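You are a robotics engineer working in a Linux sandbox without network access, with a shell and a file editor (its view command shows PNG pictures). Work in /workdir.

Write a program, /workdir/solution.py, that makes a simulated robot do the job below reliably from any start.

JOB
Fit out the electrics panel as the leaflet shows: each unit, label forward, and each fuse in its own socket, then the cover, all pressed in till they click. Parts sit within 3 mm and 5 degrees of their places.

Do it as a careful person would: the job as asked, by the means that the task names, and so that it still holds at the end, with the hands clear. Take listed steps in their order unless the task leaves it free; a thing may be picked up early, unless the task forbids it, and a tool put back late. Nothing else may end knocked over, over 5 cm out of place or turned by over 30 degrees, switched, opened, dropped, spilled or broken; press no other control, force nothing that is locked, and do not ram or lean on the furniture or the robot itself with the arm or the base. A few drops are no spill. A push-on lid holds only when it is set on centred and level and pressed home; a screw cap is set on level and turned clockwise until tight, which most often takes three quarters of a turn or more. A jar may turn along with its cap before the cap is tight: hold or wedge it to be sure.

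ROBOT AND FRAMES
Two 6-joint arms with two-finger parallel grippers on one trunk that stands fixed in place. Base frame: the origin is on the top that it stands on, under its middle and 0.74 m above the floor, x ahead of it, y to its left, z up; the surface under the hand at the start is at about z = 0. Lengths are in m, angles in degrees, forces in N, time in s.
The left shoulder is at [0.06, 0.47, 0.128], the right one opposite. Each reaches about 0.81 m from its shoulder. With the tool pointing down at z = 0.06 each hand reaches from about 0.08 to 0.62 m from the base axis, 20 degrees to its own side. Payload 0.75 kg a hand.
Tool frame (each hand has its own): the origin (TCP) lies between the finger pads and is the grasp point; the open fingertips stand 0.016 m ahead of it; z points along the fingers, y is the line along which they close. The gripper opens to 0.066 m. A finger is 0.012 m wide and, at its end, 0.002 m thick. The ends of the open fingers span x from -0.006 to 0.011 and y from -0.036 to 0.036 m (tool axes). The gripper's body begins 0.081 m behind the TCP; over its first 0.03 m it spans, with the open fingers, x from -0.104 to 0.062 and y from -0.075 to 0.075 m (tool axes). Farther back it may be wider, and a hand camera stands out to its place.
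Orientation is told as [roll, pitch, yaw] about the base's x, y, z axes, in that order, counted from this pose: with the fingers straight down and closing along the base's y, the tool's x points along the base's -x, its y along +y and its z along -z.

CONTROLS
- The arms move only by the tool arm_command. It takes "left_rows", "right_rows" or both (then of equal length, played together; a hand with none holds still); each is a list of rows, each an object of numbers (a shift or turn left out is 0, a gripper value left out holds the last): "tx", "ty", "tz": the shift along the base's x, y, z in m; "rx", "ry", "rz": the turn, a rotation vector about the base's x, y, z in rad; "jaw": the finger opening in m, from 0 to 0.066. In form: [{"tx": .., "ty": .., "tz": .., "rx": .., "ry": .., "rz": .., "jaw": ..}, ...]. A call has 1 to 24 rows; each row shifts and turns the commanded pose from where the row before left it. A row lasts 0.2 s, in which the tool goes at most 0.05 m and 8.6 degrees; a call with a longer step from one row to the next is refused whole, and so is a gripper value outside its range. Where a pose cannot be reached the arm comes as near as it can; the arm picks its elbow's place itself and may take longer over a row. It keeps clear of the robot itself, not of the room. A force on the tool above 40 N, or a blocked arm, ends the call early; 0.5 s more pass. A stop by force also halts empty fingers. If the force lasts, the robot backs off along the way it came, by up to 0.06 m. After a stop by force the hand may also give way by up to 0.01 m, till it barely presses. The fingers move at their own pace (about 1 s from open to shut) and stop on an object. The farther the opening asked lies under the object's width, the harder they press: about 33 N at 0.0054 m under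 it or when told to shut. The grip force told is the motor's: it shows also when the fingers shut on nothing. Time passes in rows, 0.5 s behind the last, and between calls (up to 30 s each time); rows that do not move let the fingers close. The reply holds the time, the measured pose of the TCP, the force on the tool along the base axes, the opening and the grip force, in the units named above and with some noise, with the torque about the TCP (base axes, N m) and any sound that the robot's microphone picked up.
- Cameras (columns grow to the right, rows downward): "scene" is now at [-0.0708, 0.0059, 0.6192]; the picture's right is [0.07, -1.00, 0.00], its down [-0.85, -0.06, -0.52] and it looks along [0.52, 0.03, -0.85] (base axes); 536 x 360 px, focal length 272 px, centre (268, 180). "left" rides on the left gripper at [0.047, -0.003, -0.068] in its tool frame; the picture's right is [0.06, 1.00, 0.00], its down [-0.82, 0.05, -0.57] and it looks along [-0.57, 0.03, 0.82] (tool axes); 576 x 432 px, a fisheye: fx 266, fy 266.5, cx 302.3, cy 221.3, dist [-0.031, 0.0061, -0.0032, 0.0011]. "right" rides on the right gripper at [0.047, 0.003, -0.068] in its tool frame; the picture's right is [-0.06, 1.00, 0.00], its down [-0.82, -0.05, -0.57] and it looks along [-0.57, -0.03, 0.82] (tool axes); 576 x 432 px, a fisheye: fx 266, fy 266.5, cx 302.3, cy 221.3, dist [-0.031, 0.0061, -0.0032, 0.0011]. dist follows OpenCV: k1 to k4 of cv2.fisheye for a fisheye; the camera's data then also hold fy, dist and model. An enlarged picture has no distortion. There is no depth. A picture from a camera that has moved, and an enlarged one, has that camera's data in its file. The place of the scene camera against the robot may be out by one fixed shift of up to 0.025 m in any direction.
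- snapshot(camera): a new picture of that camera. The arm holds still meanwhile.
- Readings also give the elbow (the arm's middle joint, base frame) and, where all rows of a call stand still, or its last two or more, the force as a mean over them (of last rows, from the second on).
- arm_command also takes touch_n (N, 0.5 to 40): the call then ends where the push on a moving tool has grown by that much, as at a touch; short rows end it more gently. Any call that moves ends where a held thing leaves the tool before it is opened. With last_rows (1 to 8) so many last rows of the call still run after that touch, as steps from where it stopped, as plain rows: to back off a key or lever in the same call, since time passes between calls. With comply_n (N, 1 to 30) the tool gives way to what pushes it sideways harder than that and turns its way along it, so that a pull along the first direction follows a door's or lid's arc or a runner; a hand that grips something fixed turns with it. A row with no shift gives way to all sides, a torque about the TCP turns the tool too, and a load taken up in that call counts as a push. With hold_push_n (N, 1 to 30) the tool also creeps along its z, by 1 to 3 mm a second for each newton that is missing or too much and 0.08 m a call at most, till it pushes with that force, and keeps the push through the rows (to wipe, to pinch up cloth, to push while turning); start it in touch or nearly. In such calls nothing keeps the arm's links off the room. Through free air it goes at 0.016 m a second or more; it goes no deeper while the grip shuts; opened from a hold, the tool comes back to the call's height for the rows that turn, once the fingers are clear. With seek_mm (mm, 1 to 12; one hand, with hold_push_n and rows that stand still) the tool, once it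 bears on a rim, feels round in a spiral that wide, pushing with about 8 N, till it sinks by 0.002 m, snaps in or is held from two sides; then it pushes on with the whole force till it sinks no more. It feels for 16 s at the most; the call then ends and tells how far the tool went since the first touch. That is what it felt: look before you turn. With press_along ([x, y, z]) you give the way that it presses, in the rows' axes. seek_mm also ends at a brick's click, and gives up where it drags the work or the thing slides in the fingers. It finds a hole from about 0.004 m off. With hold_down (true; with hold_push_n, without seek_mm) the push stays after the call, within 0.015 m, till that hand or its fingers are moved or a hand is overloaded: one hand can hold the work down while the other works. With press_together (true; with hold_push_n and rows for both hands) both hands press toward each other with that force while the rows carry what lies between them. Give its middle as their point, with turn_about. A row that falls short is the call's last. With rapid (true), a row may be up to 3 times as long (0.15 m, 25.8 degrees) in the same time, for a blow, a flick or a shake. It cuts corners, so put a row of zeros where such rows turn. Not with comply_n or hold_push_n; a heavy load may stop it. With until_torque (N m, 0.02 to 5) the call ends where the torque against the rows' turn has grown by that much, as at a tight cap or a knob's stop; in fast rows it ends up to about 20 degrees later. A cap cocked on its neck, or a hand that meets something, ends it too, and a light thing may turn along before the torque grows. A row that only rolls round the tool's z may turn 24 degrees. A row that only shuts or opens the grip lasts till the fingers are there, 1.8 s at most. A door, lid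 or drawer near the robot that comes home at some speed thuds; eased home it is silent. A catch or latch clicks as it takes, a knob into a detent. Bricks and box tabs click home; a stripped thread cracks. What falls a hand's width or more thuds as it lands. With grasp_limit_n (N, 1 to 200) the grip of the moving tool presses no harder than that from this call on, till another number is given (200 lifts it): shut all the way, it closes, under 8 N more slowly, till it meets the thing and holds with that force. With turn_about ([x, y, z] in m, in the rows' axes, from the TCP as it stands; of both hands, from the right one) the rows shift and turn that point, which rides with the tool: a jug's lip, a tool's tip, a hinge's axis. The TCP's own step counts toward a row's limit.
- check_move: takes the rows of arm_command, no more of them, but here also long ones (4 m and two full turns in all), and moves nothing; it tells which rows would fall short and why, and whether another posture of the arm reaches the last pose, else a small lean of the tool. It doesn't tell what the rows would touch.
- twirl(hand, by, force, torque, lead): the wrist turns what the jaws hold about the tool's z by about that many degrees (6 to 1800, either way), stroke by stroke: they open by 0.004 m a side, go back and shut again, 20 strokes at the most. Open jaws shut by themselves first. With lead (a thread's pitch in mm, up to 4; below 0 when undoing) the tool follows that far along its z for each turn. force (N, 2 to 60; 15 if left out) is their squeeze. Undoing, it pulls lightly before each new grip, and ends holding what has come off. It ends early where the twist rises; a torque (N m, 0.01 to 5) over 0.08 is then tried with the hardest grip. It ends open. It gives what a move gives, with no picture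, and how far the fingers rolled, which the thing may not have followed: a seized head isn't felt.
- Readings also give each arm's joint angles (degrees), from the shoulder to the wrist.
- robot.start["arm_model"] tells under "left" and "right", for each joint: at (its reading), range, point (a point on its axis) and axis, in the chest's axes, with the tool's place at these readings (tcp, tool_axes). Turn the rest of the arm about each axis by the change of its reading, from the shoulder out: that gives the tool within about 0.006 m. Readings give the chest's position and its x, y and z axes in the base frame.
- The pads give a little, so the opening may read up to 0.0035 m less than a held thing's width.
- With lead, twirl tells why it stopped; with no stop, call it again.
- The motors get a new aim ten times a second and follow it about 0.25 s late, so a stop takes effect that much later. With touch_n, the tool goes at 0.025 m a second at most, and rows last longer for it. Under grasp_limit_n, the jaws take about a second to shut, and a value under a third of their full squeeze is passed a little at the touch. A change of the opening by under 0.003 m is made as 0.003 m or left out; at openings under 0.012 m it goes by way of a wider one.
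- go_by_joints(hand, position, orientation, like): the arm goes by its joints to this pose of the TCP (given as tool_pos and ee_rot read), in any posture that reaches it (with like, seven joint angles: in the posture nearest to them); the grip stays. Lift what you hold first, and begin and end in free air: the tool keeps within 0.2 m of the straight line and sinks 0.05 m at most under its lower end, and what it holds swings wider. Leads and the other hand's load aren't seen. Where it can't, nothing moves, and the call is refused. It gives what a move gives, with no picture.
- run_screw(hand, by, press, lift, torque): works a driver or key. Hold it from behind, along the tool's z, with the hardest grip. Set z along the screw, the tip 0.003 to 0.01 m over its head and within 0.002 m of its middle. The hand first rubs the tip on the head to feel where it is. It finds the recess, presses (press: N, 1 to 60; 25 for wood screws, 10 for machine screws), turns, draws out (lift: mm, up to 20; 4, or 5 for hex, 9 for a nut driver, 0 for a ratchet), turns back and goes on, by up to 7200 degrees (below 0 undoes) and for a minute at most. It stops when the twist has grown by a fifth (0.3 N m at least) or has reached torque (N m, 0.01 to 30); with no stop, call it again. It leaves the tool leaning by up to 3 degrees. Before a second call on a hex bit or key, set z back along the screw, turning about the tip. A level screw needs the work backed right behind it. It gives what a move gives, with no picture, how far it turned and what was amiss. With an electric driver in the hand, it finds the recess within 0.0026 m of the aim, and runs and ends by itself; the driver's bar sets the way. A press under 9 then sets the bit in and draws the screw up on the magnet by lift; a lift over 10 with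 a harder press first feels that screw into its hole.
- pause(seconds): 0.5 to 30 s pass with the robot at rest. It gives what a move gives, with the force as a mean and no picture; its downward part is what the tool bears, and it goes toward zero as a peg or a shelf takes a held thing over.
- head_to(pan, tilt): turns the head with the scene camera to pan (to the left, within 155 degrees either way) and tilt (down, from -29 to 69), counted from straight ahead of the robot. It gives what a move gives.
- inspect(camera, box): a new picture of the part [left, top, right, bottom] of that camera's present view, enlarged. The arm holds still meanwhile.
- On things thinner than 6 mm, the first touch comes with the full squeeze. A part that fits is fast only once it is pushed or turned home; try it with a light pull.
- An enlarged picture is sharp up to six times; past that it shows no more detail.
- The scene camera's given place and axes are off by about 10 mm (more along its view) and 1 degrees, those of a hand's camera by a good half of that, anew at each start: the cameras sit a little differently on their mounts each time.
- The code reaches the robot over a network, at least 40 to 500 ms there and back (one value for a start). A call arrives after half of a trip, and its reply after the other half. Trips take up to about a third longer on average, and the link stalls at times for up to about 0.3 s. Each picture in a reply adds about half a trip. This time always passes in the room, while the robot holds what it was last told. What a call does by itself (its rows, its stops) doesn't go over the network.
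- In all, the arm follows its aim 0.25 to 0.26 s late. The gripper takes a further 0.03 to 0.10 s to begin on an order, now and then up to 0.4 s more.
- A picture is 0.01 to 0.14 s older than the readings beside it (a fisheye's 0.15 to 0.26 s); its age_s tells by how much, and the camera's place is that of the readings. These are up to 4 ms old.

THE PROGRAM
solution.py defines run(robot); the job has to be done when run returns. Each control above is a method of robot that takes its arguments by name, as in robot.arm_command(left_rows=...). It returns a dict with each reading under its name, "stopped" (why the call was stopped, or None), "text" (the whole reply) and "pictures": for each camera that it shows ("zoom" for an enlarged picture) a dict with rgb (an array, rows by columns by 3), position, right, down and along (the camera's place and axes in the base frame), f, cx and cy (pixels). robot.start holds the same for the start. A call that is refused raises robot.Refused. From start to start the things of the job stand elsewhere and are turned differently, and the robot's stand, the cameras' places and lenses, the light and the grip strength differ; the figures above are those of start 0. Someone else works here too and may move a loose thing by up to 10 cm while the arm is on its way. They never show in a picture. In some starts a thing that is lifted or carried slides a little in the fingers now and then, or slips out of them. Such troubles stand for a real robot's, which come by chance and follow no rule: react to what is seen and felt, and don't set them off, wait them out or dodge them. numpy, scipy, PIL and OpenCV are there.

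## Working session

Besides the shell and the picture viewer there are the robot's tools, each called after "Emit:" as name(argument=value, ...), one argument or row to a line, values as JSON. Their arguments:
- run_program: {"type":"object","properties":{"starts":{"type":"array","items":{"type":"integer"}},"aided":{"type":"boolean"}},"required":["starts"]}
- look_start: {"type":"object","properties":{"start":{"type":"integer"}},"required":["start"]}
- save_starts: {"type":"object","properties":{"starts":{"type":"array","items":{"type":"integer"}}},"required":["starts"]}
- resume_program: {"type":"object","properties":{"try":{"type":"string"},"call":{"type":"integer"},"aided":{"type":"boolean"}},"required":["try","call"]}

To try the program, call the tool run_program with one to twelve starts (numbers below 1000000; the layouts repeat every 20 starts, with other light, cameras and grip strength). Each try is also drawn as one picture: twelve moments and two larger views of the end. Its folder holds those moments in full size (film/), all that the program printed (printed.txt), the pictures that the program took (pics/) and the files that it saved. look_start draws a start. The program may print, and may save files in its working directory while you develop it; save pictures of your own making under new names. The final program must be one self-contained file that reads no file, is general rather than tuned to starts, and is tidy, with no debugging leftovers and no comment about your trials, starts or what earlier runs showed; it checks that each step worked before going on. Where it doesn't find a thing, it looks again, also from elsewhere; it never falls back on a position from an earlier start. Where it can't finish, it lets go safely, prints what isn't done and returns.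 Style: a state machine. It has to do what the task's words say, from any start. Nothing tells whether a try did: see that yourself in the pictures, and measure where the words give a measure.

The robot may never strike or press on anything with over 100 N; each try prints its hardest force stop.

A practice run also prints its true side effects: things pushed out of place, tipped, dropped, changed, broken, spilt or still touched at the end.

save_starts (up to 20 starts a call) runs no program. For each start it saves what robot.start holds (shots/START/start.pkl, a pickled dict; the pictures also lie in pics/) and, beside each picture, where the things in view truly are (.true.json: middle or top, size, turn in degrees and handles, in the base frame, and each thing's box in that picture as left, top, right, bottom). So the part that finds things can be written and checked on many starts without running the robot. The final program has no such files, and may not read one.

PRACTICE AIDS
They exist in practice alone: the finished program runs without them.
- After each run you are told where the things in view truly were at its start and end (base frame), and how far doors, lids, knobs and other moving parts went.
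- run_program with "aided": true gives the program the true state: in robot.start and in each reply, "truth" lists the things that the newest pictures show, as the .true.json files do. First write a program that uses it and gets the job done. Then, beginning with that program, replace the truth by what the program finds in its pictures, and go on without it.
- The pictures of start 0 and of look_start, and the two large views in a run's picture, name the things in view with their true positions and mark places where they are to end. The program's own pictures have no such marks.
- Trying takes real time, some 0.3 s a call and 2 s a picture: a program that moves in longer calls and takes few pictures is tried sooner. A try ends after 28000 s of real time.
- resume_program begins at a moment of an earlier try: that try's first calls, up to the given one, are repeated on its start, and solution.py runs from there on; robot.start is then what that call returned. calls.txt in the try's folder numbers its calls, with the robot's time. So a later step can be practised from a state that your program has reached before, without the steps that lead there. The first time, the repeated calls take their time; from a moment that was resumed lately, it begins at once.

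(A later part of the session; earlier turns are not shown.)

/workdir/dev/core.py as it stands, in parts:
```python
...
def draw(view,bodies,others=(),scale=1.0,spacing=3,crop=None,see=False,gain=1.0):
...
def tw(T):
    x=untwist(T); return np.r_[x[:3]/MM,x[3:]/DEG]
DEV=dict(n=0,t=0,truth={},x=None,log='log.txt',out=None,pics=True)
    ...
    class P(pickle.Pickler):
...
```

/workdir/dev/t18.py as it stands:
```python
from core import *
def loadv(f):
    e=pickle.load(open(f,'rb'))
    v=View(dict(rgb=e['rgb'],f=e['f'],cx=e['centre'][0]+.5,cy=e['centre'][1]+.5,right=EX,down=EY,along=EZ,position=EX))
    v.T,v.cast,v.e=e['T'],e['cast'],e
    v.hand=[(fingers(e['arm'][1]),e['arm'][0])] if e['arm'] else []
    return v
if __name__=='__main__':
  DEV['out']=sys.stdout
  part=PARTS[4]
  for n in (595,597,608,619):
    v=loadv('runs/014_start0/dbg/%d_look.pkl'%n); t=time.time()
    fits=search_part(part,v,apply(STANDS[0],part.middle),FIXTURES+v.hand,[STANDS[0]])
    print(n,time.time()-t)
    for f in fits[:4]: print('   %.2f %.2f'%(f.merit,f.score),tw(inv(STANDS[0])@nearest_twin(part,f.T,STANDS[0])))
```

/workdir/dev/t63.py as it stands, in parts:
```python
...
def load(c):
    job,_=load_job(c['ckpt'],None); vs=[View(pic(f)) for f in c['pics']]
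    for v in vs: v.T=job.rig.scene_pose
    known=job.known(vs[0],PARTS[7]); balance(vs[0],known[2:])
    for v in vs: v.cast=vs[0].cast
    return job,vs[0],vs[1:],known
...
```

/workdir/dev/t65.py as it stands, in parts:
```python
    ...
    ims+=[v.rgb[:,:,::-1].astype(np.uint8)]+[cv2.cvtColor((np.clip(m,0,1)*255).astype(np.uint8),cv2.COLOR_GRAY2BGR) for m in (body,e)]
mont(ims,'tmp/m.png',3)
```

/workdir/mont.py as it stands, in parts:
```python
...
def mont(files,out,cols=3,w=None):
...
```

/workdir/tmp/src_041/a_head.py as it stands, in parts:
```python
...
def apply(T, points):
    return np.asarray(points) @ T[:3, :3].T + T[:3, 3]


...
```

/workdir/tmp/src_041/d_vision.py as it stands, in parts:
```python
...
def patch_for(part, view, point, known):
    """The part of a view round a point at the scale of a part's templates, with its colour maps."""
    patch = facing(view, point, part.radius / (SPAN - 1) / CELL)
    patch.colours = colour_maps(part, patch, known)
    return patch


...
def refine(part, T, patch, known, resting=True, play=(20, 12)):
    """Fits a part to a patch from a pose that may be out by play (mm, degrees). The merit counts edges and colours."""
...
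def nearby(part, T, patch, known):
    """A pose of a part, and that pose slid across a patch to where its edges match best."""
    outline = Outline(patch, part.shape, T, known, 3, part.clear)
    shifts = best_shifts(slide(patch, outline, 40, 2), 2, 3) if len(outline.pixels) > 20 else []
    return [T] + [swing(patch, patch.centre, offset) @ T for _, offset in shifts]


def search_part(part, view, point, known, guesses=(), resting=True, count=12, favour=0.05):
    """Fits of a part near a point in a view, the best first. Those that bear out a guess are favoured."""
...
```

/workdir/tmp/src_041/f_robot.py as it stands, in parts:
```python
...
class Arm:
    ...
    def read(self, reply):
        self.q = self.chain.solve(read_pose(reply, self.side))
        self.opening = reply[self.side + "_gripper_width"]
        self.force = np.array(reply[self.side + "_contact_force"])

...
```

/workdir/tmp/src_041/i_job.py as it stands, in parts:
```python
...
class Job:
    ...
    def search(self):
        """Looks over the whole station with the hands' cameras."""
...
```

Emit:
run_program(
  starts=[325,330,331,332,333,334,335],
  aided=true,
)

```text
start 325: the program ran to its end; ended at 1113 s after 524 calls; force stops 0; side effects: none; picture: runs/041_start325/film.png
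truly, at the start (base frame, m): ignition unit middle [0.153, -0.186, 0.026], turned 128.0 degrees; voltage regulator middle [0.257, 0.227, 0.04], turned -170.0 degrees; starter relay middle [0.342, 0.257, 0.028], turned 160.0 degrees; flasher relay middle [0.413, -0.209, 0.029], turned -38.0 degrees; red fuse middle [0.214, -0.16, 0.029], turned -90.0 degrees; blue fuse middle [0.279, 0.165, 0.029], turned -90.0 degrees; yellow fuse middle [0.214, -0.205, 0.029], turned -90.0 degrees; fuse cover middle [0.14, -0.049, 0.022], turned -106.0 degrees; electrics panel middle [0.295, 0.0, 0.034], turned -90.0 degrees; electrics board middle [0.294, 0.0, 0.014], turned -90.0 degrees; electrics leaflet middle [0.574, -0.051, 0.133], turned -91.0 degrees
truly, at the end (base frame, m): ignition unit middle [0.324, 0.062, 0.069], turned -90.0 degrees; voltage regulator middle [0.324, -0.014, 0.067], turned -90.0 degrees; starter relay middle [0.324, -0.074, 0.061], turned -90.0 degrees; flasher relay middle [0.268, 0.068, 0.063], turned -90.0 degrees; red fuse middle [0.273, -0.01, 0.055], turned -90.0 degrees; blue fuse middle [0.273, -0.036, 0.055], turned -90.0 degrees; yellow fuse middle [0.273, -0.062, 0.055], turned -90.0 degrees; fuse cover middle [0.272, -0.036, 0.057], turned 91.0 degrees
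pick: the voltage regulator isn't where it was
pick: the voltage regulator isn't where it was
pick: the fuse cover isn't where it seemed to be
All parts are in.

start 330: the program ran to its end; ended at 951 s after 488 calls; force stops 0; side effects: none; picture: runs/041_start330/film.png
truly, at the start (base frame, m): ignition unit middle [0.138, -0.026, 0.022], turned -62.0 degrees; voltage regulator middle [0.415, 0.257, 0.026], turned 94.0 degrees; starter relay middle [0.294, 0.287, 0.028], turned 89.0 degrees; flasher relay middle [0.395, -0.116, 0.029], turned -85.0 degrees; red fuse middle [0.214, -0.16, 0.029], turned -90.0 degrees; blue fuse middle [0.279, 0.165, 0.029], turned -90.0 degrees; yellow fuse middle [0.214, -0.205, 0.029], turned -90.0 degrees; fuse cover middle [0.145, 0.189, 0.024], turned 51.0 degrees; electrics panel middle [0.295, 0.0, 0.034], turned -90.0 degrees; electrics board middle [0.294, 0.0, 0.014], turned -90.0 degrees; electrics leaflet middle [0.572, -0.016, 0.133], turned -87.0 degrees
truly, at the end (base frame, m): ignition unit middle [0.324, 0.062, 0.069], turned -90.0 degrees; voltage regulator middle [0.324, -0.014, 0.067], turned -90.0 degrees; starter relay middle [0.324, -0.074, 0.061], turned -90.0 degrees; flasher relay middle [0.268, 0.068, 0.063], turned -90.0 degrees; red fuse middle [0.272, -0.01, 0.055], turned -90.0 degrees; blue fuse middle [0.272, -0.036, 0.055], turned -90.0 degrees; yellow fuse middle [0.272, -0.062, 0.055], turned -90.0 degrees; fuse cover middle [0.272, -0.036, 0.057], turned 90.0 degrees
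hand_over: the right arm was stopped: stopped in row 19 (right hand): the held thing left the tool; the commanded pose is now the measured one
insert: the ignition unit has slid in the fingers
All parts are in.

start 331: the program ran to its end; ended at 1051 s after 504 calls; force stops 0; side effects: none; picture: runs/041_start331/film.png
truly, at the start (base frame, m): ignition unit middle [0.411, 0.093, 0.026], turned 100.0 degrees; voltage regulator middle [0.283, 0.308, 0.023], turned -179.0 degrees; starter relay middle [0.471, 0.213, 0.014], turned -8.0 degrees; flasher relay middle [0.304, -0.227, 0.029], turned 47.0 degrees; red fuse middle [0.214, -0.16, 0.029], turned -90.0 degrees; blue fuse middle [0.279, 0.165, 0.029], turned -90.0 degrees; yellow fuse middle [0.214, -0.205, 0.029], turned -90.0 degrees; fuse cover middle [0.112, 0.074, 0.017], turned 76.0 degrees; electrics panel middle [0.295, 0.0, 0.034], turned -90.0 degrees; electrics board middle [0.294, 0.0, 0.014], turned -90.0 degrees; electrics leaflet middle [0.566, -0.019, 0.133], turned -90.0 degrees
truly, at the end (base frame, m): ignition unit middle [0.324, 0.062, 0.069], turned -90.0 degrees; voltage regulator middle [0.324, -0.014, 0.067], turned -89.0 degrees; starter relay middle [0.324, -0.073, 0.062], turned -90.0 degrees; flasher relay middle [0.268, 0.068, 0.063], turned -90.0 degrees; red fuse middle [0.273, -0.01, 0.055], turned -90.0 degrees; blue fuse middle [0.273, -0.036, 0.055], turned -90.0 degrees; yellow fuse middle [0.272, -0.062, 0.055], turned -90.0 degrees; fuse cover middle [0.272, -0.036, 0.057], turned 90.0 degrees
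pick: the voltage regulator isn't where it seemed to be
All parts are in.

start 332: the program ran to its end; ended at 808 s after 468 calls; force stops 0; side effects: none; picture: runs/041_start332/film.png
truly, at the start (base frame, m): ignition unit middle [0.197, -0.294, 0.026], turned -46.0 degrees; voltage regulator middle [0.42, -0.051, 0.026], turned -138.0 degrees; starter relay middle [0.422, 0.086, 0.028], turned -56.0 degrees; flasher relay middle [0.385, -0.173, 0.029], turned -106.0 degrees; red fuse middle [0.214, -0.16, 0.029], turned -90.0 degrees; blue fuse middle [0.279, 0.165, 0.029], turned -90.0 degrees; yellow fuse middle [0.214, -0.205, 0.029], turned -90.0 degrees; fuse cover middle [0.19, 0.25, 0.026], turned -126.0 degrees
truly, at the end (base frame, m): ignition unit middle [0.324, 0.062, 0.069], turned -90.0 degrees; voltage regulator middle [0.324, -0.014, 0.067], turned -90.0 degrees; starter relay middle [0.324, -0.074, 0.061], turned -91.0 degrees; flasher relay middle [0.268, 0.068, 0.063], turned -90.0 degrees; red fuse middle [0.273, -0.01, 0.055], turned -90.0 degrees; blue fuse middle [0.273, -0.036, 0.055], turned -90.0 degrees; yellow fuse middle [0.273, -0.062, 0.055], turned -90.0 degrees; fuse cover middle [0.272, -0.036, 0.057], turned -90.0 degrees
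All parts are in.

start 333: the program ran to its end; ended at 798 s after 468 calls; force stops 0; side effects: none; picture: runs/041_start333/film.png
truly, at the start (base frame, m): ignition unit middle [0.417, -0.025, 0.026], turned 124.0 degrees; voltage regulator middle [0.351, 0.311, 0.023], turned -171.0 degrees; starter relay middle [0.118, -0.009, 0.014], turned 173.0 degrees; flasher relay middle [0.397, -0.285, 0.029], turned 75.0 degrees; red fuse middle [0.214, -0.16, 0.029], turned -90.0 degrees; blue fuse middle [0.279, 0.165, 0.029], turned -90.0 degrees; yellow fuse middle [0.214, -0.205, 0.029], turned -90.0 degrees; fuse cover middle [0.268, 0.316, 0.023], turned 59.0 degrees; electrics panel middle [0.295, 0.0, 0.034], turned -90.0 degrees; electrics board middle [0.294, 0.0, 0.014], turned -90.0 degrees; electrics leaflet middle [0.571, 0.011, 0.133], turned -88.0 degrees
truly, at the end (base frame, m): ignition unit middle [0.324, 0.062, 0.069], turned -90.0 degrees; voltage regulator middle [0.324, -0.014, 0.067], turned -90.0 degrees; starter relay middle [0.324, -0.074, 0.061], turned -90.0 degrees; flasher relay middle [0.268, 0.068, 0.063], turned -90.0 degrees; red fuse middle [0.273, -0.01, 0.055], turned -90.0 degrees; blue fuse middle [0.273, -0.036, 0.055], turned -90.0 degrees; yellow fuse middle [0.273, -0.062, 0.055], turned -90.0 degrees; fuse cover middle [0.272, -0.036, 0.057], turned 90.0 degrees
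pick: the fuse cover isn't where it was
All parts are in.

start 334: the program ran to its end; ended at 929 s after 471 calls; force stops 0; side effects: none; picture: runs/041_start334/film.png
truly, at the start (base frame, m): ignition unit middle [0.278, -0.193, 0.026], turned -179.0 degrees; voltage regulator middle [0.332, 0.317, 0.02], turned -83.0 degrees; starter relay middle [0.419, 0.123, 0.028], turned 8.0 degrees; flasher relay middle [0.122, -0.091, 0.015], turned -178.0 degrees; red fuse middle [0.214, -0.16, 0.029], turned -90.0 degrees; blue fuse middle [0.279, 0.165, 0.029], turned -90.0 degrees; yellow fuse middle [0.214, -0.205, 0.029], turned -90.0 degrees; fuse cover middle [0.272, 0.315, 0.023], turned -73.0 degrees; electrics panel middle [0.295, 0.0, 0.034], turned -90.0 degrees; electrics board middle [0.294, 0.0, 0.014], turned -90.0 degrees; electrics leaflet middle [0.581, -0.028, 0.133], turned -90.0 degrees
truly, at the end (base frame, m): ignition unit middle [0.324, 0.062, 0.069], turned -90.0 degrees; voltage regulator middle [0.324, -0.014, 0.067], turned -90.0 degrees; starter relay middle [0.324, -0.074, 0.061], turned -90.0 degrees; flasher relay middle [0.268, 0.068, 0.063], turned -90.0 degrees; red fuse middle [0.273, -0.01, 0.055], turned -90.0 degrees; blue fuse middle [0.272, -0.036, 0.055], turned -90.0 degrees; yellow fuse middle [0.272, -0.062, 0.055], turned -90.0 degrees; fuse cover middle [0.272, -0.036, 0.057], turned -90.0 degrees
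All parts are in.

start 335: the program ran to its end; ended at 920 s after 470 calls; force stops 0; side effects: none; picture: runs/041_start335/film.png
truly, at the start (base frame, m): ignition unit middle [0.137, -0.039, 0.021], turned -13.0 degrees; voltage regulator middle [0.18, 0.089, 0.026], turned -129.0 degrees; starter relay middle [0.4, 0.224, 0.028], turned -148.0 degrees; flasher relay middle [0.449, -0.143, 0.015], turned -2.0 degrees; red fuse middle [0.214, -0.16, 0.029], turned -90.0 degrees; blue fuse middle [0.279, 0.165, 0.029], turned -90.0 degrees; yellow fuse middle [0.214, -0.205, 0.029], turned -90.0 degrees; fuse cover middle [0.145, 0.214, 0.024], turned 129.0 degrees; electrics panel middle [0.295, 0.0, 0.034], turned -90.0 degrees; electrics board middle [0.294, 0.0, 0.014], turned -90.0 degrees; electrics leaflet middle [0.57, 0.024, 0.133], turned -89.0 degrees
truly, at the end (base frame, m): ignition unit middle [0.324, 0.062, 0.069], turned -90.0 degrees; voltage regulator middle [0.324, -0.014, 0.067], turned -90.0 degrees; starter relay middle [0.324, -0.074, 0.061], turned -90.0 degrees; flasher relay middle [0.268, 0.068, 0.063], turned -90.0 degrees; red fuse middle [0.273, -0.01, 0.055], turned -90.0 degrees; blue fuse middle [0.272, -0.036, 0.055], turned -90.0 degrees; yellow fuse middle [0.273, -0.062, 0.055], turned -90.0 degrees; fuse cover middle [0.272, -0.036, 0.057], turned 90.0 degrees
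All parts are in.
```

```bash
cd /workdir; for s in 325 331 333; do echo "== $s"; grep -n "TROUBLE" -B12 runs/041_start$s/log.txt | grep -v "creep\|slid?\|overview" | cut -c1-150 | sed 's/^[0-9]*[-:]//' ; done
```

```text
== 325
131 ===== PICK voltage regulator 247.30 real 542
131 plan voltage regulator 2.75 10 0.25 -0.30 [0.00 0.00] ((left [0.00 0.50 0.87] [-1.00 0.00 0.00] [0.00 0.00 32]) (right [0.00 0.00 -1.00] [0.00
133    upended? (0.53 0.77)
133 look left 0.85 0.52 [-0.55 -0.46 67 -1.40 180 0.29]
133    truth  voltage regulator est-true [-0.23 -0.65 -2.22] tilt 0.7/3 yaw 100.2/-170 true-seat [-67 241 -27]
133 plan voltage regulator -0.45 2 -0.30 -0.30 [0.15] ((left [0.00 -0.00 -1.00] [-1.00 0.00 0.00] [0.00 7.75 32]))
136    upended? (0.70 0.48)
136 look left 0.85 0.71 [-0.49 -0.07 -3.41 -0.39 0.58 -0.07]
136    truth  voltage regulator est-true [-0.25 -0.86 -2.09] tilt 1.0/3 yaw 100.2/-170 true-seat [-67 241 -27]
138    upended? (0.35 0.27)
138 look left 0.54 0.41 [0.21 6.54 0.76 0.79 -0.22 0.16]
138    truth  voltage regulator est-true [-6.37 -1.85 -1.44] tilt 0.2/3 yaw 100.3/-170 true-seat [-67 241 -27]
138 TROUBLE the voltage regulator isn't where it was
-
160 ===== PICK voltage regulator 357.90 real 698
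160 plan voltage regulator -0.41 2 -0.30 -0.19 [0.08] ((left [0.00 0.00 -1.00] [0.00 -1.00 0.00] [-5.50 0.00 32]))
162    upended? (0.56 0.40)
162 look left 0.74 0.66 [-0.87 6.69 -4.28 5.68 -0.01 -1.06]
162    truth  voltage regulator est-true [2.55 0.10 0.51] tilt 6.4/3 yaw -80.2/-170 true-seat [-67 241 -27]
164    upended? (0.43 0.32)
164 look left 0.53 0.42 [0.43 -11 0.04 -5.35 -0.79 1.31]
164    truth  voltage regulator est-true [-5.39 -1.31 -0.47] tilt 1.3/3 yaw -79.0/-170 true-seat [-67 241 -27]
164 TROUBLE the voltage regulator isn't where it was
-
455 check yellow fuse 0.79 65.00 [0.02 -0.02 0.64 0.16 0.31 -0.17]
455    truth  yellow fuse est-true [-0.42 -0.05 0.89] tilt 0.4/1 yaw -0.2/-89 true-seat [0.50 0.00 -0.25]
455 ===== CHOOSE yellow fuse 966.80 real 1308
455 ===== FIND fuse cover 966.80 real 1308
457 zoom fuse cover 1.17 [-156 -49 25]
457    truth  fuse cover est-true [-0.23 0.30 3.94] tilt 18.8/21 yaw -17.8/-106 true-seat [-133 -13 -36]
457 ===== PICK fuse cover 966.80 real 1311
457 plan fuse cover 0.86 59 0.16 0.42 [0.28] ((right [0.00 0.26 -0.97] [1.00 0.00 0.00] [0.00 -9.00 18]))
457 plan fuse cover 1.63 100 0.38 0.36 [0.89] ((right [0.00 0.26 -0.97] [1.00 0.00 0.00] [0.00 -18 18]))
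460 look right 0.45 0.35 [18 27 7.89 10 -69 15]
460    truth  fuse cover est-true [36 -35 9.54] tilt 88.7/10 yaw 4.7/-166 true-seat [-156 43 -37]
460 TROUBLE the fuse cover isn't where it seemed to be
== 331
114 zoom yellow fuse 1.43 [-80 -205 29]
114    truth  yellow fuse est-true [0.51 -0.02 0.26] tilt 0.5/0 yaw -0.4/-90 true-seat [-58 -143 -26]
114 ===== PICK voltage regulator 276.90 real 421
114 plan voltage regulator 1.33 10 -0.18 -0.30 [0.00 0.00] ((left [-0.97 0.00 0.26] [0.00 -1.00 0.00] [0.00 0.00 32]) (right [0.00 -0.00 -1.00] [-
116    upended? (0.28 0.24)
116 look left 0.52 0.40 [7.84 45 31 82 -41 40]
116    truth  voltage regulator est-true [-31 -19 15] tilt 90.6/90 yaw 90.3/153 true-seat [9.58 351 -55]
116 TROUBLE the voltage regulator isn't where it seemed to be
== 333
410 ===== CHOOSE yellow fuse 714.10 real 919
410 ===== FIND fuse cover 714.10 real 919
412 zoom fuse cover 1.26 [-28 315 27]
412    truth  fuse cover est-true [-1.45 -0.94 3.86] tilt 14.2/14 yaw -29.4/59 true-seat [-4.50 352 -34]
412 ===== PICK fuse cover 714.10 real 922
412 plan fuse cover 0.54 22 -0.17 0.64 [0.08] ((left [0.00 -0.00 -1.00] [1.00 0.00 0.00] [0.00 0.00 18]))
412 plan fuse cover 0.54 30 -0.17 0.64 [0.08] ((left [0.00 -0.00 -1.00] [1.00 0.00 0.00] [0.00 0.00 18]))
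414 look left 1.23 0.63 [-2.30 2.53 -4.14 3.43 -1.57 0.51]
414    truth  fuse cover est-true [-2.85 0.83 -0.87] tilt 12.3/14 yaw -28.6/59 true-seat [-4.50 352 -34]
416 look left 0.23 0.19 [-1.68 -1.51 3.26 9.36 7.45 6.93]
416    truth  fuse cover est-true [79 -34 14] tilt 0.3/0 yaw -22.3/87 true-seat [-88 385 -45]
416 TROUBLE the fuse cover isn't where it was
```

```bash
cd /workdir; export OMP_NUM_THREADS=1 OPENBLAS_NUM_THREADS=1; cat > dev/t68.py <<'E'
from t18 import *
import io; DEV['out']=io.StringIO()
part=PARTS[1]; ims=[]
for a,b in((136,138),(162,164)):
    D='runs/041_start325/dbg/%d_look.pkl'; E=loadv(D%a).e['poses'][0]; v=loadv(D%b); known=FIXTURES+v.hand
    patch=patch_for(part,v,apply(E,part.middle),known)
    for S in nearby(part,E,patch,known):
        f=refine(part,S,patch,known); print(b,tw(inv(E)@S)[:3],'%.2f %.2f'%(f.merit,f.score),tw(inv(E)@f.T))
    for f in search_part(part,v,apply(E,part.middle),known,[E],True,0,0.2)[:3]: print('  ','%.2f %.2f'%(f.merit,f.score),tw(inv(E)@f.T))
    ims+=[draw(patch,[(part.shape,P)],known,scale=2.4,gain=1.3) for P in (E,v.e['poses'][0])]
mont(ims,'tmp/m.png',4)
E
python dev/t68.py
```

```text
138 [0. 0. 0.] 0.26 0.13 [-1.66 -2.75 12.51  0.8   2.23  0.33]
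138 [0. 0. 0.] 0.26 0.13 [-1.66 -2.75 12.51  0.8   2.23  0.33]
138 [-0.52 -7.95 -1.81] 0.33 0.21 [-0.72 -8.19 13.42  0.44  1.2   0.68]
138 [0.56 7.83 2.24] 0.54 0.41 [ 0.17  6.35  0.75  0.58 -0.19  0.19]
   0.54 0.41 [ 0.21  6.54  0.76  0.79 -0.22  0.16]
   0.54 0.41 [ 0.17  6.35  0.75  0.58 -0.19  0.19]
   0.34 0.21 [ 0.25  0.06  9.77  1.62  0.01 -0.38]
164 [0. 0. 0.] 0.31 0.24 [ 2.1   1.27 10.75  0.17  1.19 -0.69]
164 [0. 0. 0.] 0.31 0.24 [ 2.1   1.27 10.75  0.17  1.19 -0.69]
164 [-0.27 -9.23  0.97] 0.52 0.46 [-0.23 -8.81 -0.57 -3.25 -0.36  0.36]
164 [-0.66  9.19 -0.13] 0.28 0.22 [ 2.71  7.47 14.41  0.93  1.89 -1.27]
   0.53 0.42 [  0.43 -10.54   0.04  -5.35  -0.79   1.31]
   0.52 0.46 [-0.23 -8.81 -0.57 -3.25 -0.36  0.36]
   0.40 0.27 [ 2.46 -0.41 12.78 -5.88  1.31  0.38]
```

View /workdir/tmp/m.png

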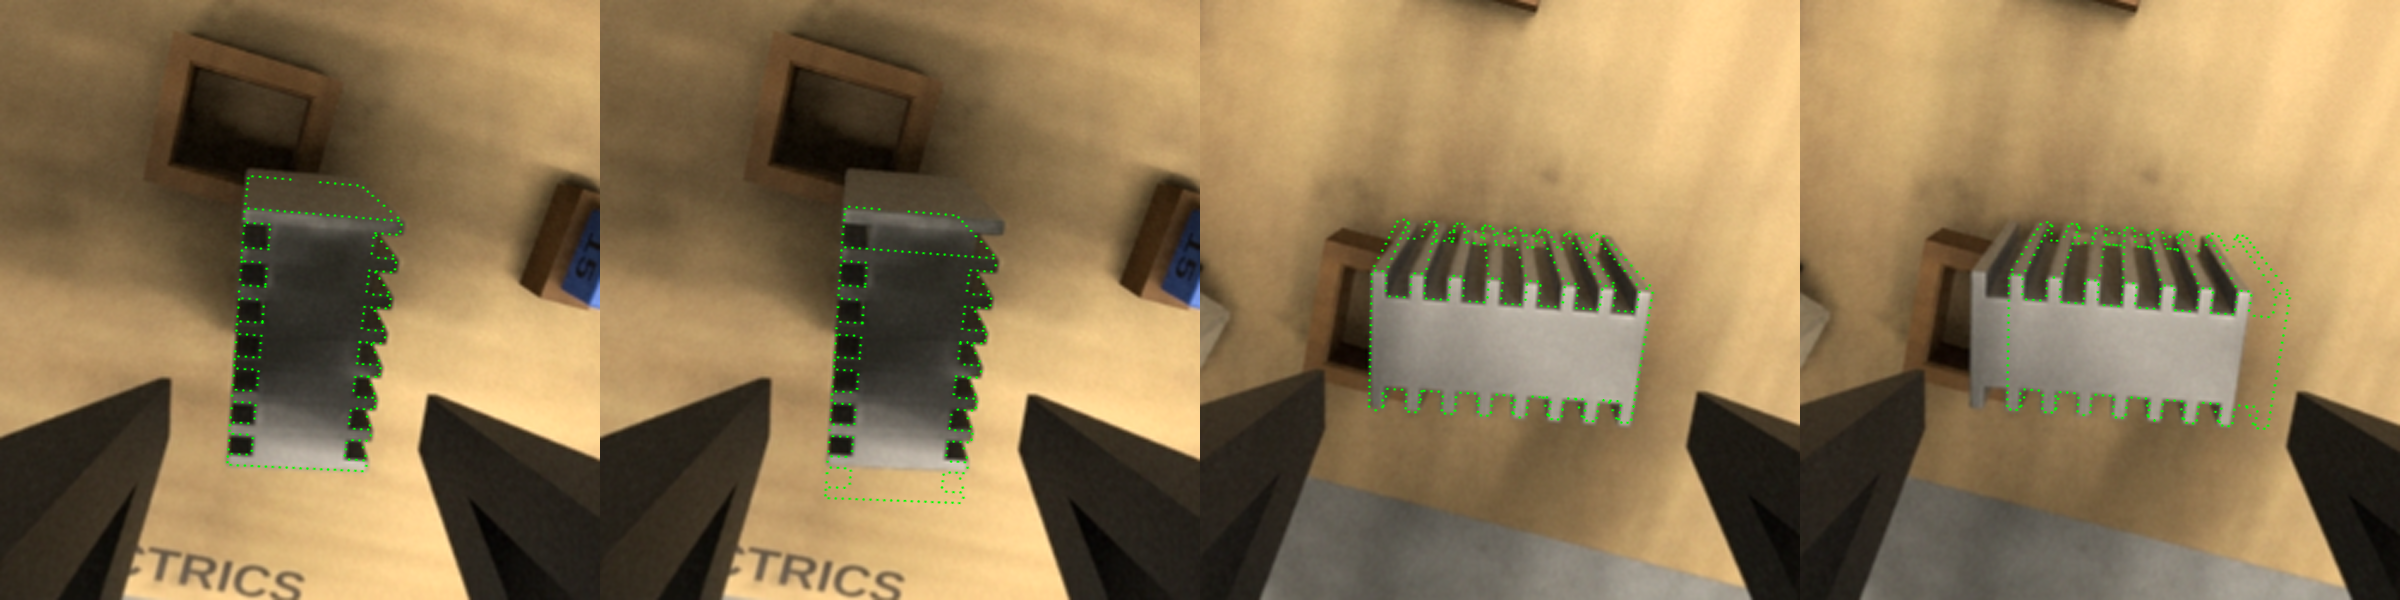

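```bash
cd /workdir; export OMP_NUM_THREADS=1 OPENBLAS_NUM_THREADS=1; grep -n "def clearance" -A32 src/b_shape.py; cat > dev/t69.py <<'E'
# resting fits (close looks and zooms), started at the logged pose: error against the truth
from t18 import *
import glob,io,core,re
from multiprocessing import Pool
cv2.setNumThreads(1)
def cases():
    out=[]
    for d in sorted(glob.glob('runs/039_start*')+glob.glob('runs/04[01]_start*')+glob.glob('runs/03[01]_start*')):
        L=open(d+'/log.txt').read().split('\n'); state=None; seen=set()
        for l,nx in zip(L,L[1:]):
            w=l.split()
            if len(w)>2 and w[1]=='=====': state,ck=w[2],int(w[0]); prev=None
            if len(w)>2 and w[1] in('look','zoom') and 'truth' in nx and state in('PICK','FIND'):
                p=[i for i,q in enumerate(PARTS) if q.name in nx][0]
                e=np.linalg.norm([float(x) for x in re.search(r'est-true \[(.*?)\]',nx).group(1).split()])
                ts=np.array([float(x) for x in re.search(r'true-seat \[(.*?)\]',nx).group(1).split()])
                c=apply(PARTS[p].seat,PARTS[p].middle)+ts*MM
                near=min(np.linalg.norm((s.low+s.high)[:2]/2-c[:2]) for s,_ in NESTS+HOLDERS)
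                key=(w[1],p,tuple(np.round(ts/5)))
                if e<15 and 0.004<near<PARTS[p].radius+0.022 and (w[1]=='look' or key not in seen):
                    seen.add(key); out.append((d,int(w[0]),w[1],p,c,prev or int(w[0])))
                if w[1]=='look' and e<5: prev=int(w[0])
    return out
def one(c):
    d,n,kind,p,true,prev=c; part=PARTS[p]; DEV['out']=io.StringIO(); v=loadv('%s/dbg/%03d_%s.pkl'%(d,n,kind))
    T=pickle.load(open('%s/dbg/%03d_%s.pkl'%(d,prev,kind),'rb'))['poses'][0]
    f=search_part(part,v,apply(T,part.middle),FIXTURES+v.hand,[T],True,0,0.2)[0]
    return np.linalg.norm(apply(f.T,part.middle)-true)/MM,f.score
if __name__=='__main__':
    cs=cases()
    with Pool(2) as P: R=np.array(P.map(one,cs,4))
    for kind in('look','zoom'):
        a=R[[c[2]==kind for c in cs]]; print(kind,len(a),np.percentile(a[:,0],[50,90,100]),'score',a[:,1].mean().round(3))
    for c,r in zip(cs,R):
        if r[0]>4.5: print('  ',c[0][5:],*c[1:4],r)
E
time python dev/t69.py
```

```text
87:def clearance(body, others, enough):
88-    """The gap between a (shape, pose) pair and the nearest of the others, but no more than enough."""
89-    gap_left = enough
90-    for other in others:
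91-        M = inv(other[1]) @ body[1]
92-        a, b = body[0], other[0]
93-        centre, half = apply(M, (a.low + a.high) / 2), np.abs(M[:3, :3]) @ (a.high - a.low) / 2
94-        if (np.abs(centre - (b.low + b.high) / 2) > half + (b.high - b.low) / 2 + gap_left).any():
95-            continue
96-        for dots, shape in ((apply(M, a.dots), b), (apply(inv(M), b.dots), a)):
97-            reach = max(gap_left, 0)
98-            dots = dots[((dots > shape.low - reach) & (dots < shape.high + reach)).all(1)]
99-            if len(dots):
100-                gap_left = min(gap_left, float(shape.distance(dots).min()))
101-    return gap_left
102-
103-
104-def trace(bodies, origin, rays):
105-    """Casts rays at (shape, pose) pairs. Gives the distance, body, colour and normal of each first hit."""
106-    depth, which = np.full(len(rays), np.inf), np.full(len(rays), -1)
107-    colour, normal = np.zeros((len(rays), 3)), np.zeros((len(rays), 3))
108-    for k, (shape, T) in enumerate(bodies):
109-        R = T[:3, :3]
110-        d, plane = shape.cast((origin - T[:3, 3]) @ R, rays @ R)
111-        hit = d < depth
112-        plane = plane[hit]
113-        depth[hit], which[hit] = d[hit], k
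114-        colour[hit] = shape.colours[shape.owner[plane]]
115-        normal[hit] = shape.planes[plane, :3] @ R.T
116-    return depth, which, colour, normal
117-
look 99 [ 1.3   3.23 13.17] score 0.639
zoom 46 [ 3.27  4.96 13.43] score 0.666
   030_start11 47 zoom 3 [5.06 0.68]
   030_start4 50 look 0 [7.92 0.38]
   030_start4 52 look 0 [13.17  0.31]
   030_start8 41 zoom 0 [4.86 0.69]
   031_start300 261 zoom 3 [5.23 0.58]
   031_start304 50 look 0 [7.49 0.42]
   040_start325 42 zoom 1 [13.12  0.57]
   040_start325 147 look 1 [12.27  0.61]
   040_start325 149 look 1 [9.52 0.36]
   040_start328 51 zoom 7 [5.1 0.6]
   040_start329 55 look 0 [6.82 0.27]
   041_start325 42 zoom 1 [13.43  0.56]
   041_start325 138 look 1 [7.17 0.41]
   041_start325 164 look 1 [5.97 0.42]
   041_start325 175 look 1 [7.32 0.48]
   041_start331 47 zoom 3 [4.84 0.71]
   041_start331 279 zoom 3 [4.51 0.71]
real	0m20.316s
user	0m38.347s
sys	0m0.659s
```

```bash
cd /workdir; grep -n "GIVE" src/*.py | cut -c1-120; sed -i 's/^GIVE=float/XGIVE=float/; s/+ GIVE \* part.radius/+ XGIVE * part.radius/' src/d_vision.py; export OMP_NUM_THREADS=1 OPENBLAS_NUM_THREADS=1; for g in 0.05 0.1; do GIVE=$g python dev/t69.py; done; python - <<'E'
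import ast,glob,collections
c=collections.Counter()
for f in sorted(glob.glob('/workdir/src/*.py')):
    for n in ast.parse(open(f).read()).body:
        if isinstance(n,(ast.FunctionDef,ast.ClassDef)): c[n.name]+=1
        elif isinstance(n,ast.Assign):
            for t in n.targets:
                for x in ast.walk(t):
                    if isinstance(x,ast.Name): c[x.id]+=1
print([k for k,v in c.items() if v>1])
E
```

```text
src/d_vision.py:5:GIVE=float(os.environ.get("GIVE",0.1))
src/d_vision.py:426:        sunk = -min(clearance((part.shape, T), supports[:1], 0), clearance((part.shape, T), supports
src/f_robot.py:7:GIVE = np.array([0.3, 0.22, 0.11, 0.55, 0.4, 0.6])
src/f_robot.py:61:        return -DEG * GIVE * load, DEG * (FRICTION + FRICTION_BY_LOAD * np.abs(load))
src/f_robot.py:131:            harder = 3.2 * DEG * GIVE * (np.r_[down, np.cross(lever, down)] @ self.chain.jacobian(sel
look 99 [1.29 2.4  7.83] score 0.646
zoom 46 [ 3.24  4.96 11.21] score 0.668
   030_start11 47 zoom 3 [5.06 0.68]
   030_start8 41 zoom 0 [4.86 0.69]
   031_start300 261 zoom 3 [5.23 0.58]
   040_start325 42 zoom 1 [11.21  0.57]
   040_start325 147 look 1 [7.83 0.41]
   040_start325 149 look 1 [5.21 0.31]
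   040_start328 51 zoom 7 [5.1 0.6]
   040_start329 55 look 0 [6.82 0.27]
   041_start325 42 zoom 1 [11.12  0.56]
   041_start325 138 look 1 [7.18 0.41]
   041_start325 164 look 1 [5.97 0.42]
   041_start325 175 look 1 [7.34 0.48]
   041_start331 47 zoom 3 [4.84 0.71]
   041_start331 279 zoom 3 [4.51 0.71]
look 99 [1.28 2.37 6.96] score 0.651
zoom 46 [ 3.24  4.96 10.37] score 0.668
   030_start11 47 zoom 3 [5.06 0.68]
   030_start8 41 zoom 0 [4.86 0.69]
   031_start300 261 zoom 3 [5.23 0.58]
   040_start325 42 zoom 1 [10.37  0.57]
   040_start325 147 look 1 [6.96 0.39]
   040_start325 149 look 1 [4.55 0.31]
   040_start328 51 zoom 7 [5.1 0.6]
   040_start329 55 look 0 [6.82 0.27]
   041_start325 42 zoom 1 [10.36  0.57]
   041_start331 47 zoom 3 [4.84 0.71]
   041_start331 279 zoom 3 [4.51 0.71]
[]
```

```bash
cd /workdir; sed -i '/^XGIVE=float/d; s/+ XGIVE \* part.radius/+ part.radius \/ 10/' src/d_vision.py; export OMP_NUM_THREADS=1 OPENBLAS_NUM_THREADS=1; python dev/t47.py; sed -n '/^ *5[0-9] /p' runs/040_start329/log.txt | cut -c1-140 | head -30; D=runs/040_start329/dbg; ls $D | head -30 | tr '\n' ' '; python mont.py tmp/m.png 4 450 $D/041_zoom.jpg $D/05[1-7]_look.jpg
```

```text
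zoom 0 39 best median 0.6 p90 1.8 >5: 0 >10: 0 | truth-start median 1.1 >5: 0 | merit min 1.26 med 1.37
zoom 1 19 best median 8.8 p90 14.0 >5: 10 >10: 7 | truth-start median 2.3 >5: 5 | merit min 1.11 med 1.26
look 0 34 best median 0.8 p90 1.6 >5: 1 >10: 0 | truth-start median 1.5 >5: 2 | merit min 1.25 med 1.43
look 1 16 best median 1.6 p90 4.1 >5: 1 >10: 1 | truth-start median 1.6 >5: 2 | merit min 1.11 med 1.24
 50 zoom yellow fuse 1.57 [-80 -205 29]
 50    truth  yellow fuse est-true [0.66 -0.01 0.24] tilt 0.4/0 yaw -0.4/-90 true-seat [-58 -143 -26]
 50 overview fuse cover ()
 51 zoom fuse cover 1.37 [117 213 27]
 51    truth  fuse cover est-true [-0.94 -0.91 1.01] tilt 178.0/0 yaw -158.3/-67 true-seat [139 250 -31]
 51 ===== PICK ignition unit 84.40 real 273
 51 plan ignition unit 1.24 4 -0.30 -0.30 [0.00 0.00] ((right [-1.00 0.00 -0.00] [0.00 -1.00 0.00] [0.00 0.00 34]) (left [0.00 -0.00 -1.00] 
 53 look right 1.59 0.72 [-1.65 0.33 0.71 -0.30 0.65 -0.09]
 53    truth  ignition unit est-true [1.98 -1.03 -1.43] tilt 90.1/90 yaw -74.9/54 true-seat [-7.42 -336 -43]
 55 look right 0.91 0.27 [-0.94 -22 12 -0.89 0.07 0.14]
 55    truth  ignition unit est-true [-1.83 -6.05 -2.32] tilt 90.1/90 yaw -112.9/53 true-seat [19 -320 -43]
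 55 TROUBLE the ignition unit isn't where it was
 55 ===== RECOVER ignition unit 152.20 real 290
 58 ===== FIND ignition unit 157.60 real 293
041_zoom.jpg 041_zoom.pkl 042_zoom.jpg 042_zoom.pkl 043_zoom.jpg 043_zoom.pkl 044_zoom.jpg 044_zoom.pkl 045_zoom.jpg 045_zoom.pkl 046_zoom.jpg 046_zoom.pkl 047_zoom.jpg 047_zoom.pkl 048_zoom.jpg 048_zoom.pkl 049_zoom.jpg 049_zoom.pkl 050_zoom.jpg 050_zoom.pkl 051_zoom.jpg 051_zoom.pkl 053_look.jpg 053_look.pkl 055_look.jpg 055_look.pkl 061_zoom.jpg 061_zoom.pkl 062_zoom.jpg 062_zoom.pkl 
```

View /workdir/tmp/m.png

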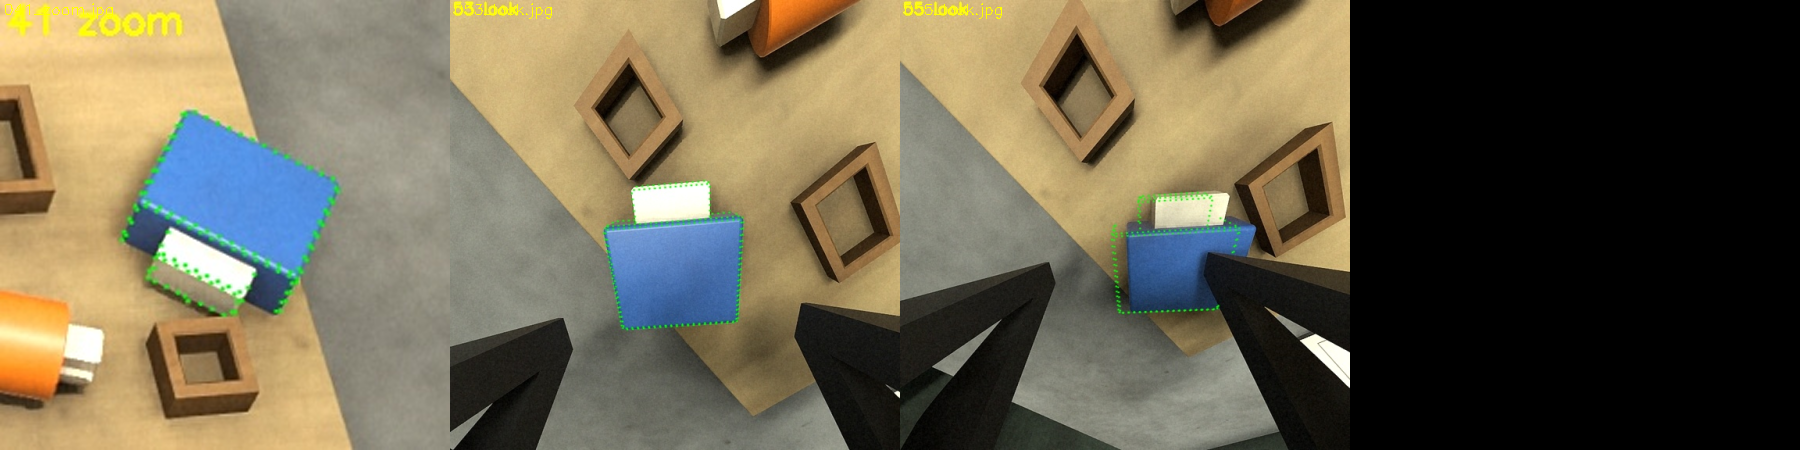

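```bash
cd /workdir; rm -rf tmp/src_042; cp -r src tmp/src_042
```

```text
(no output)
```

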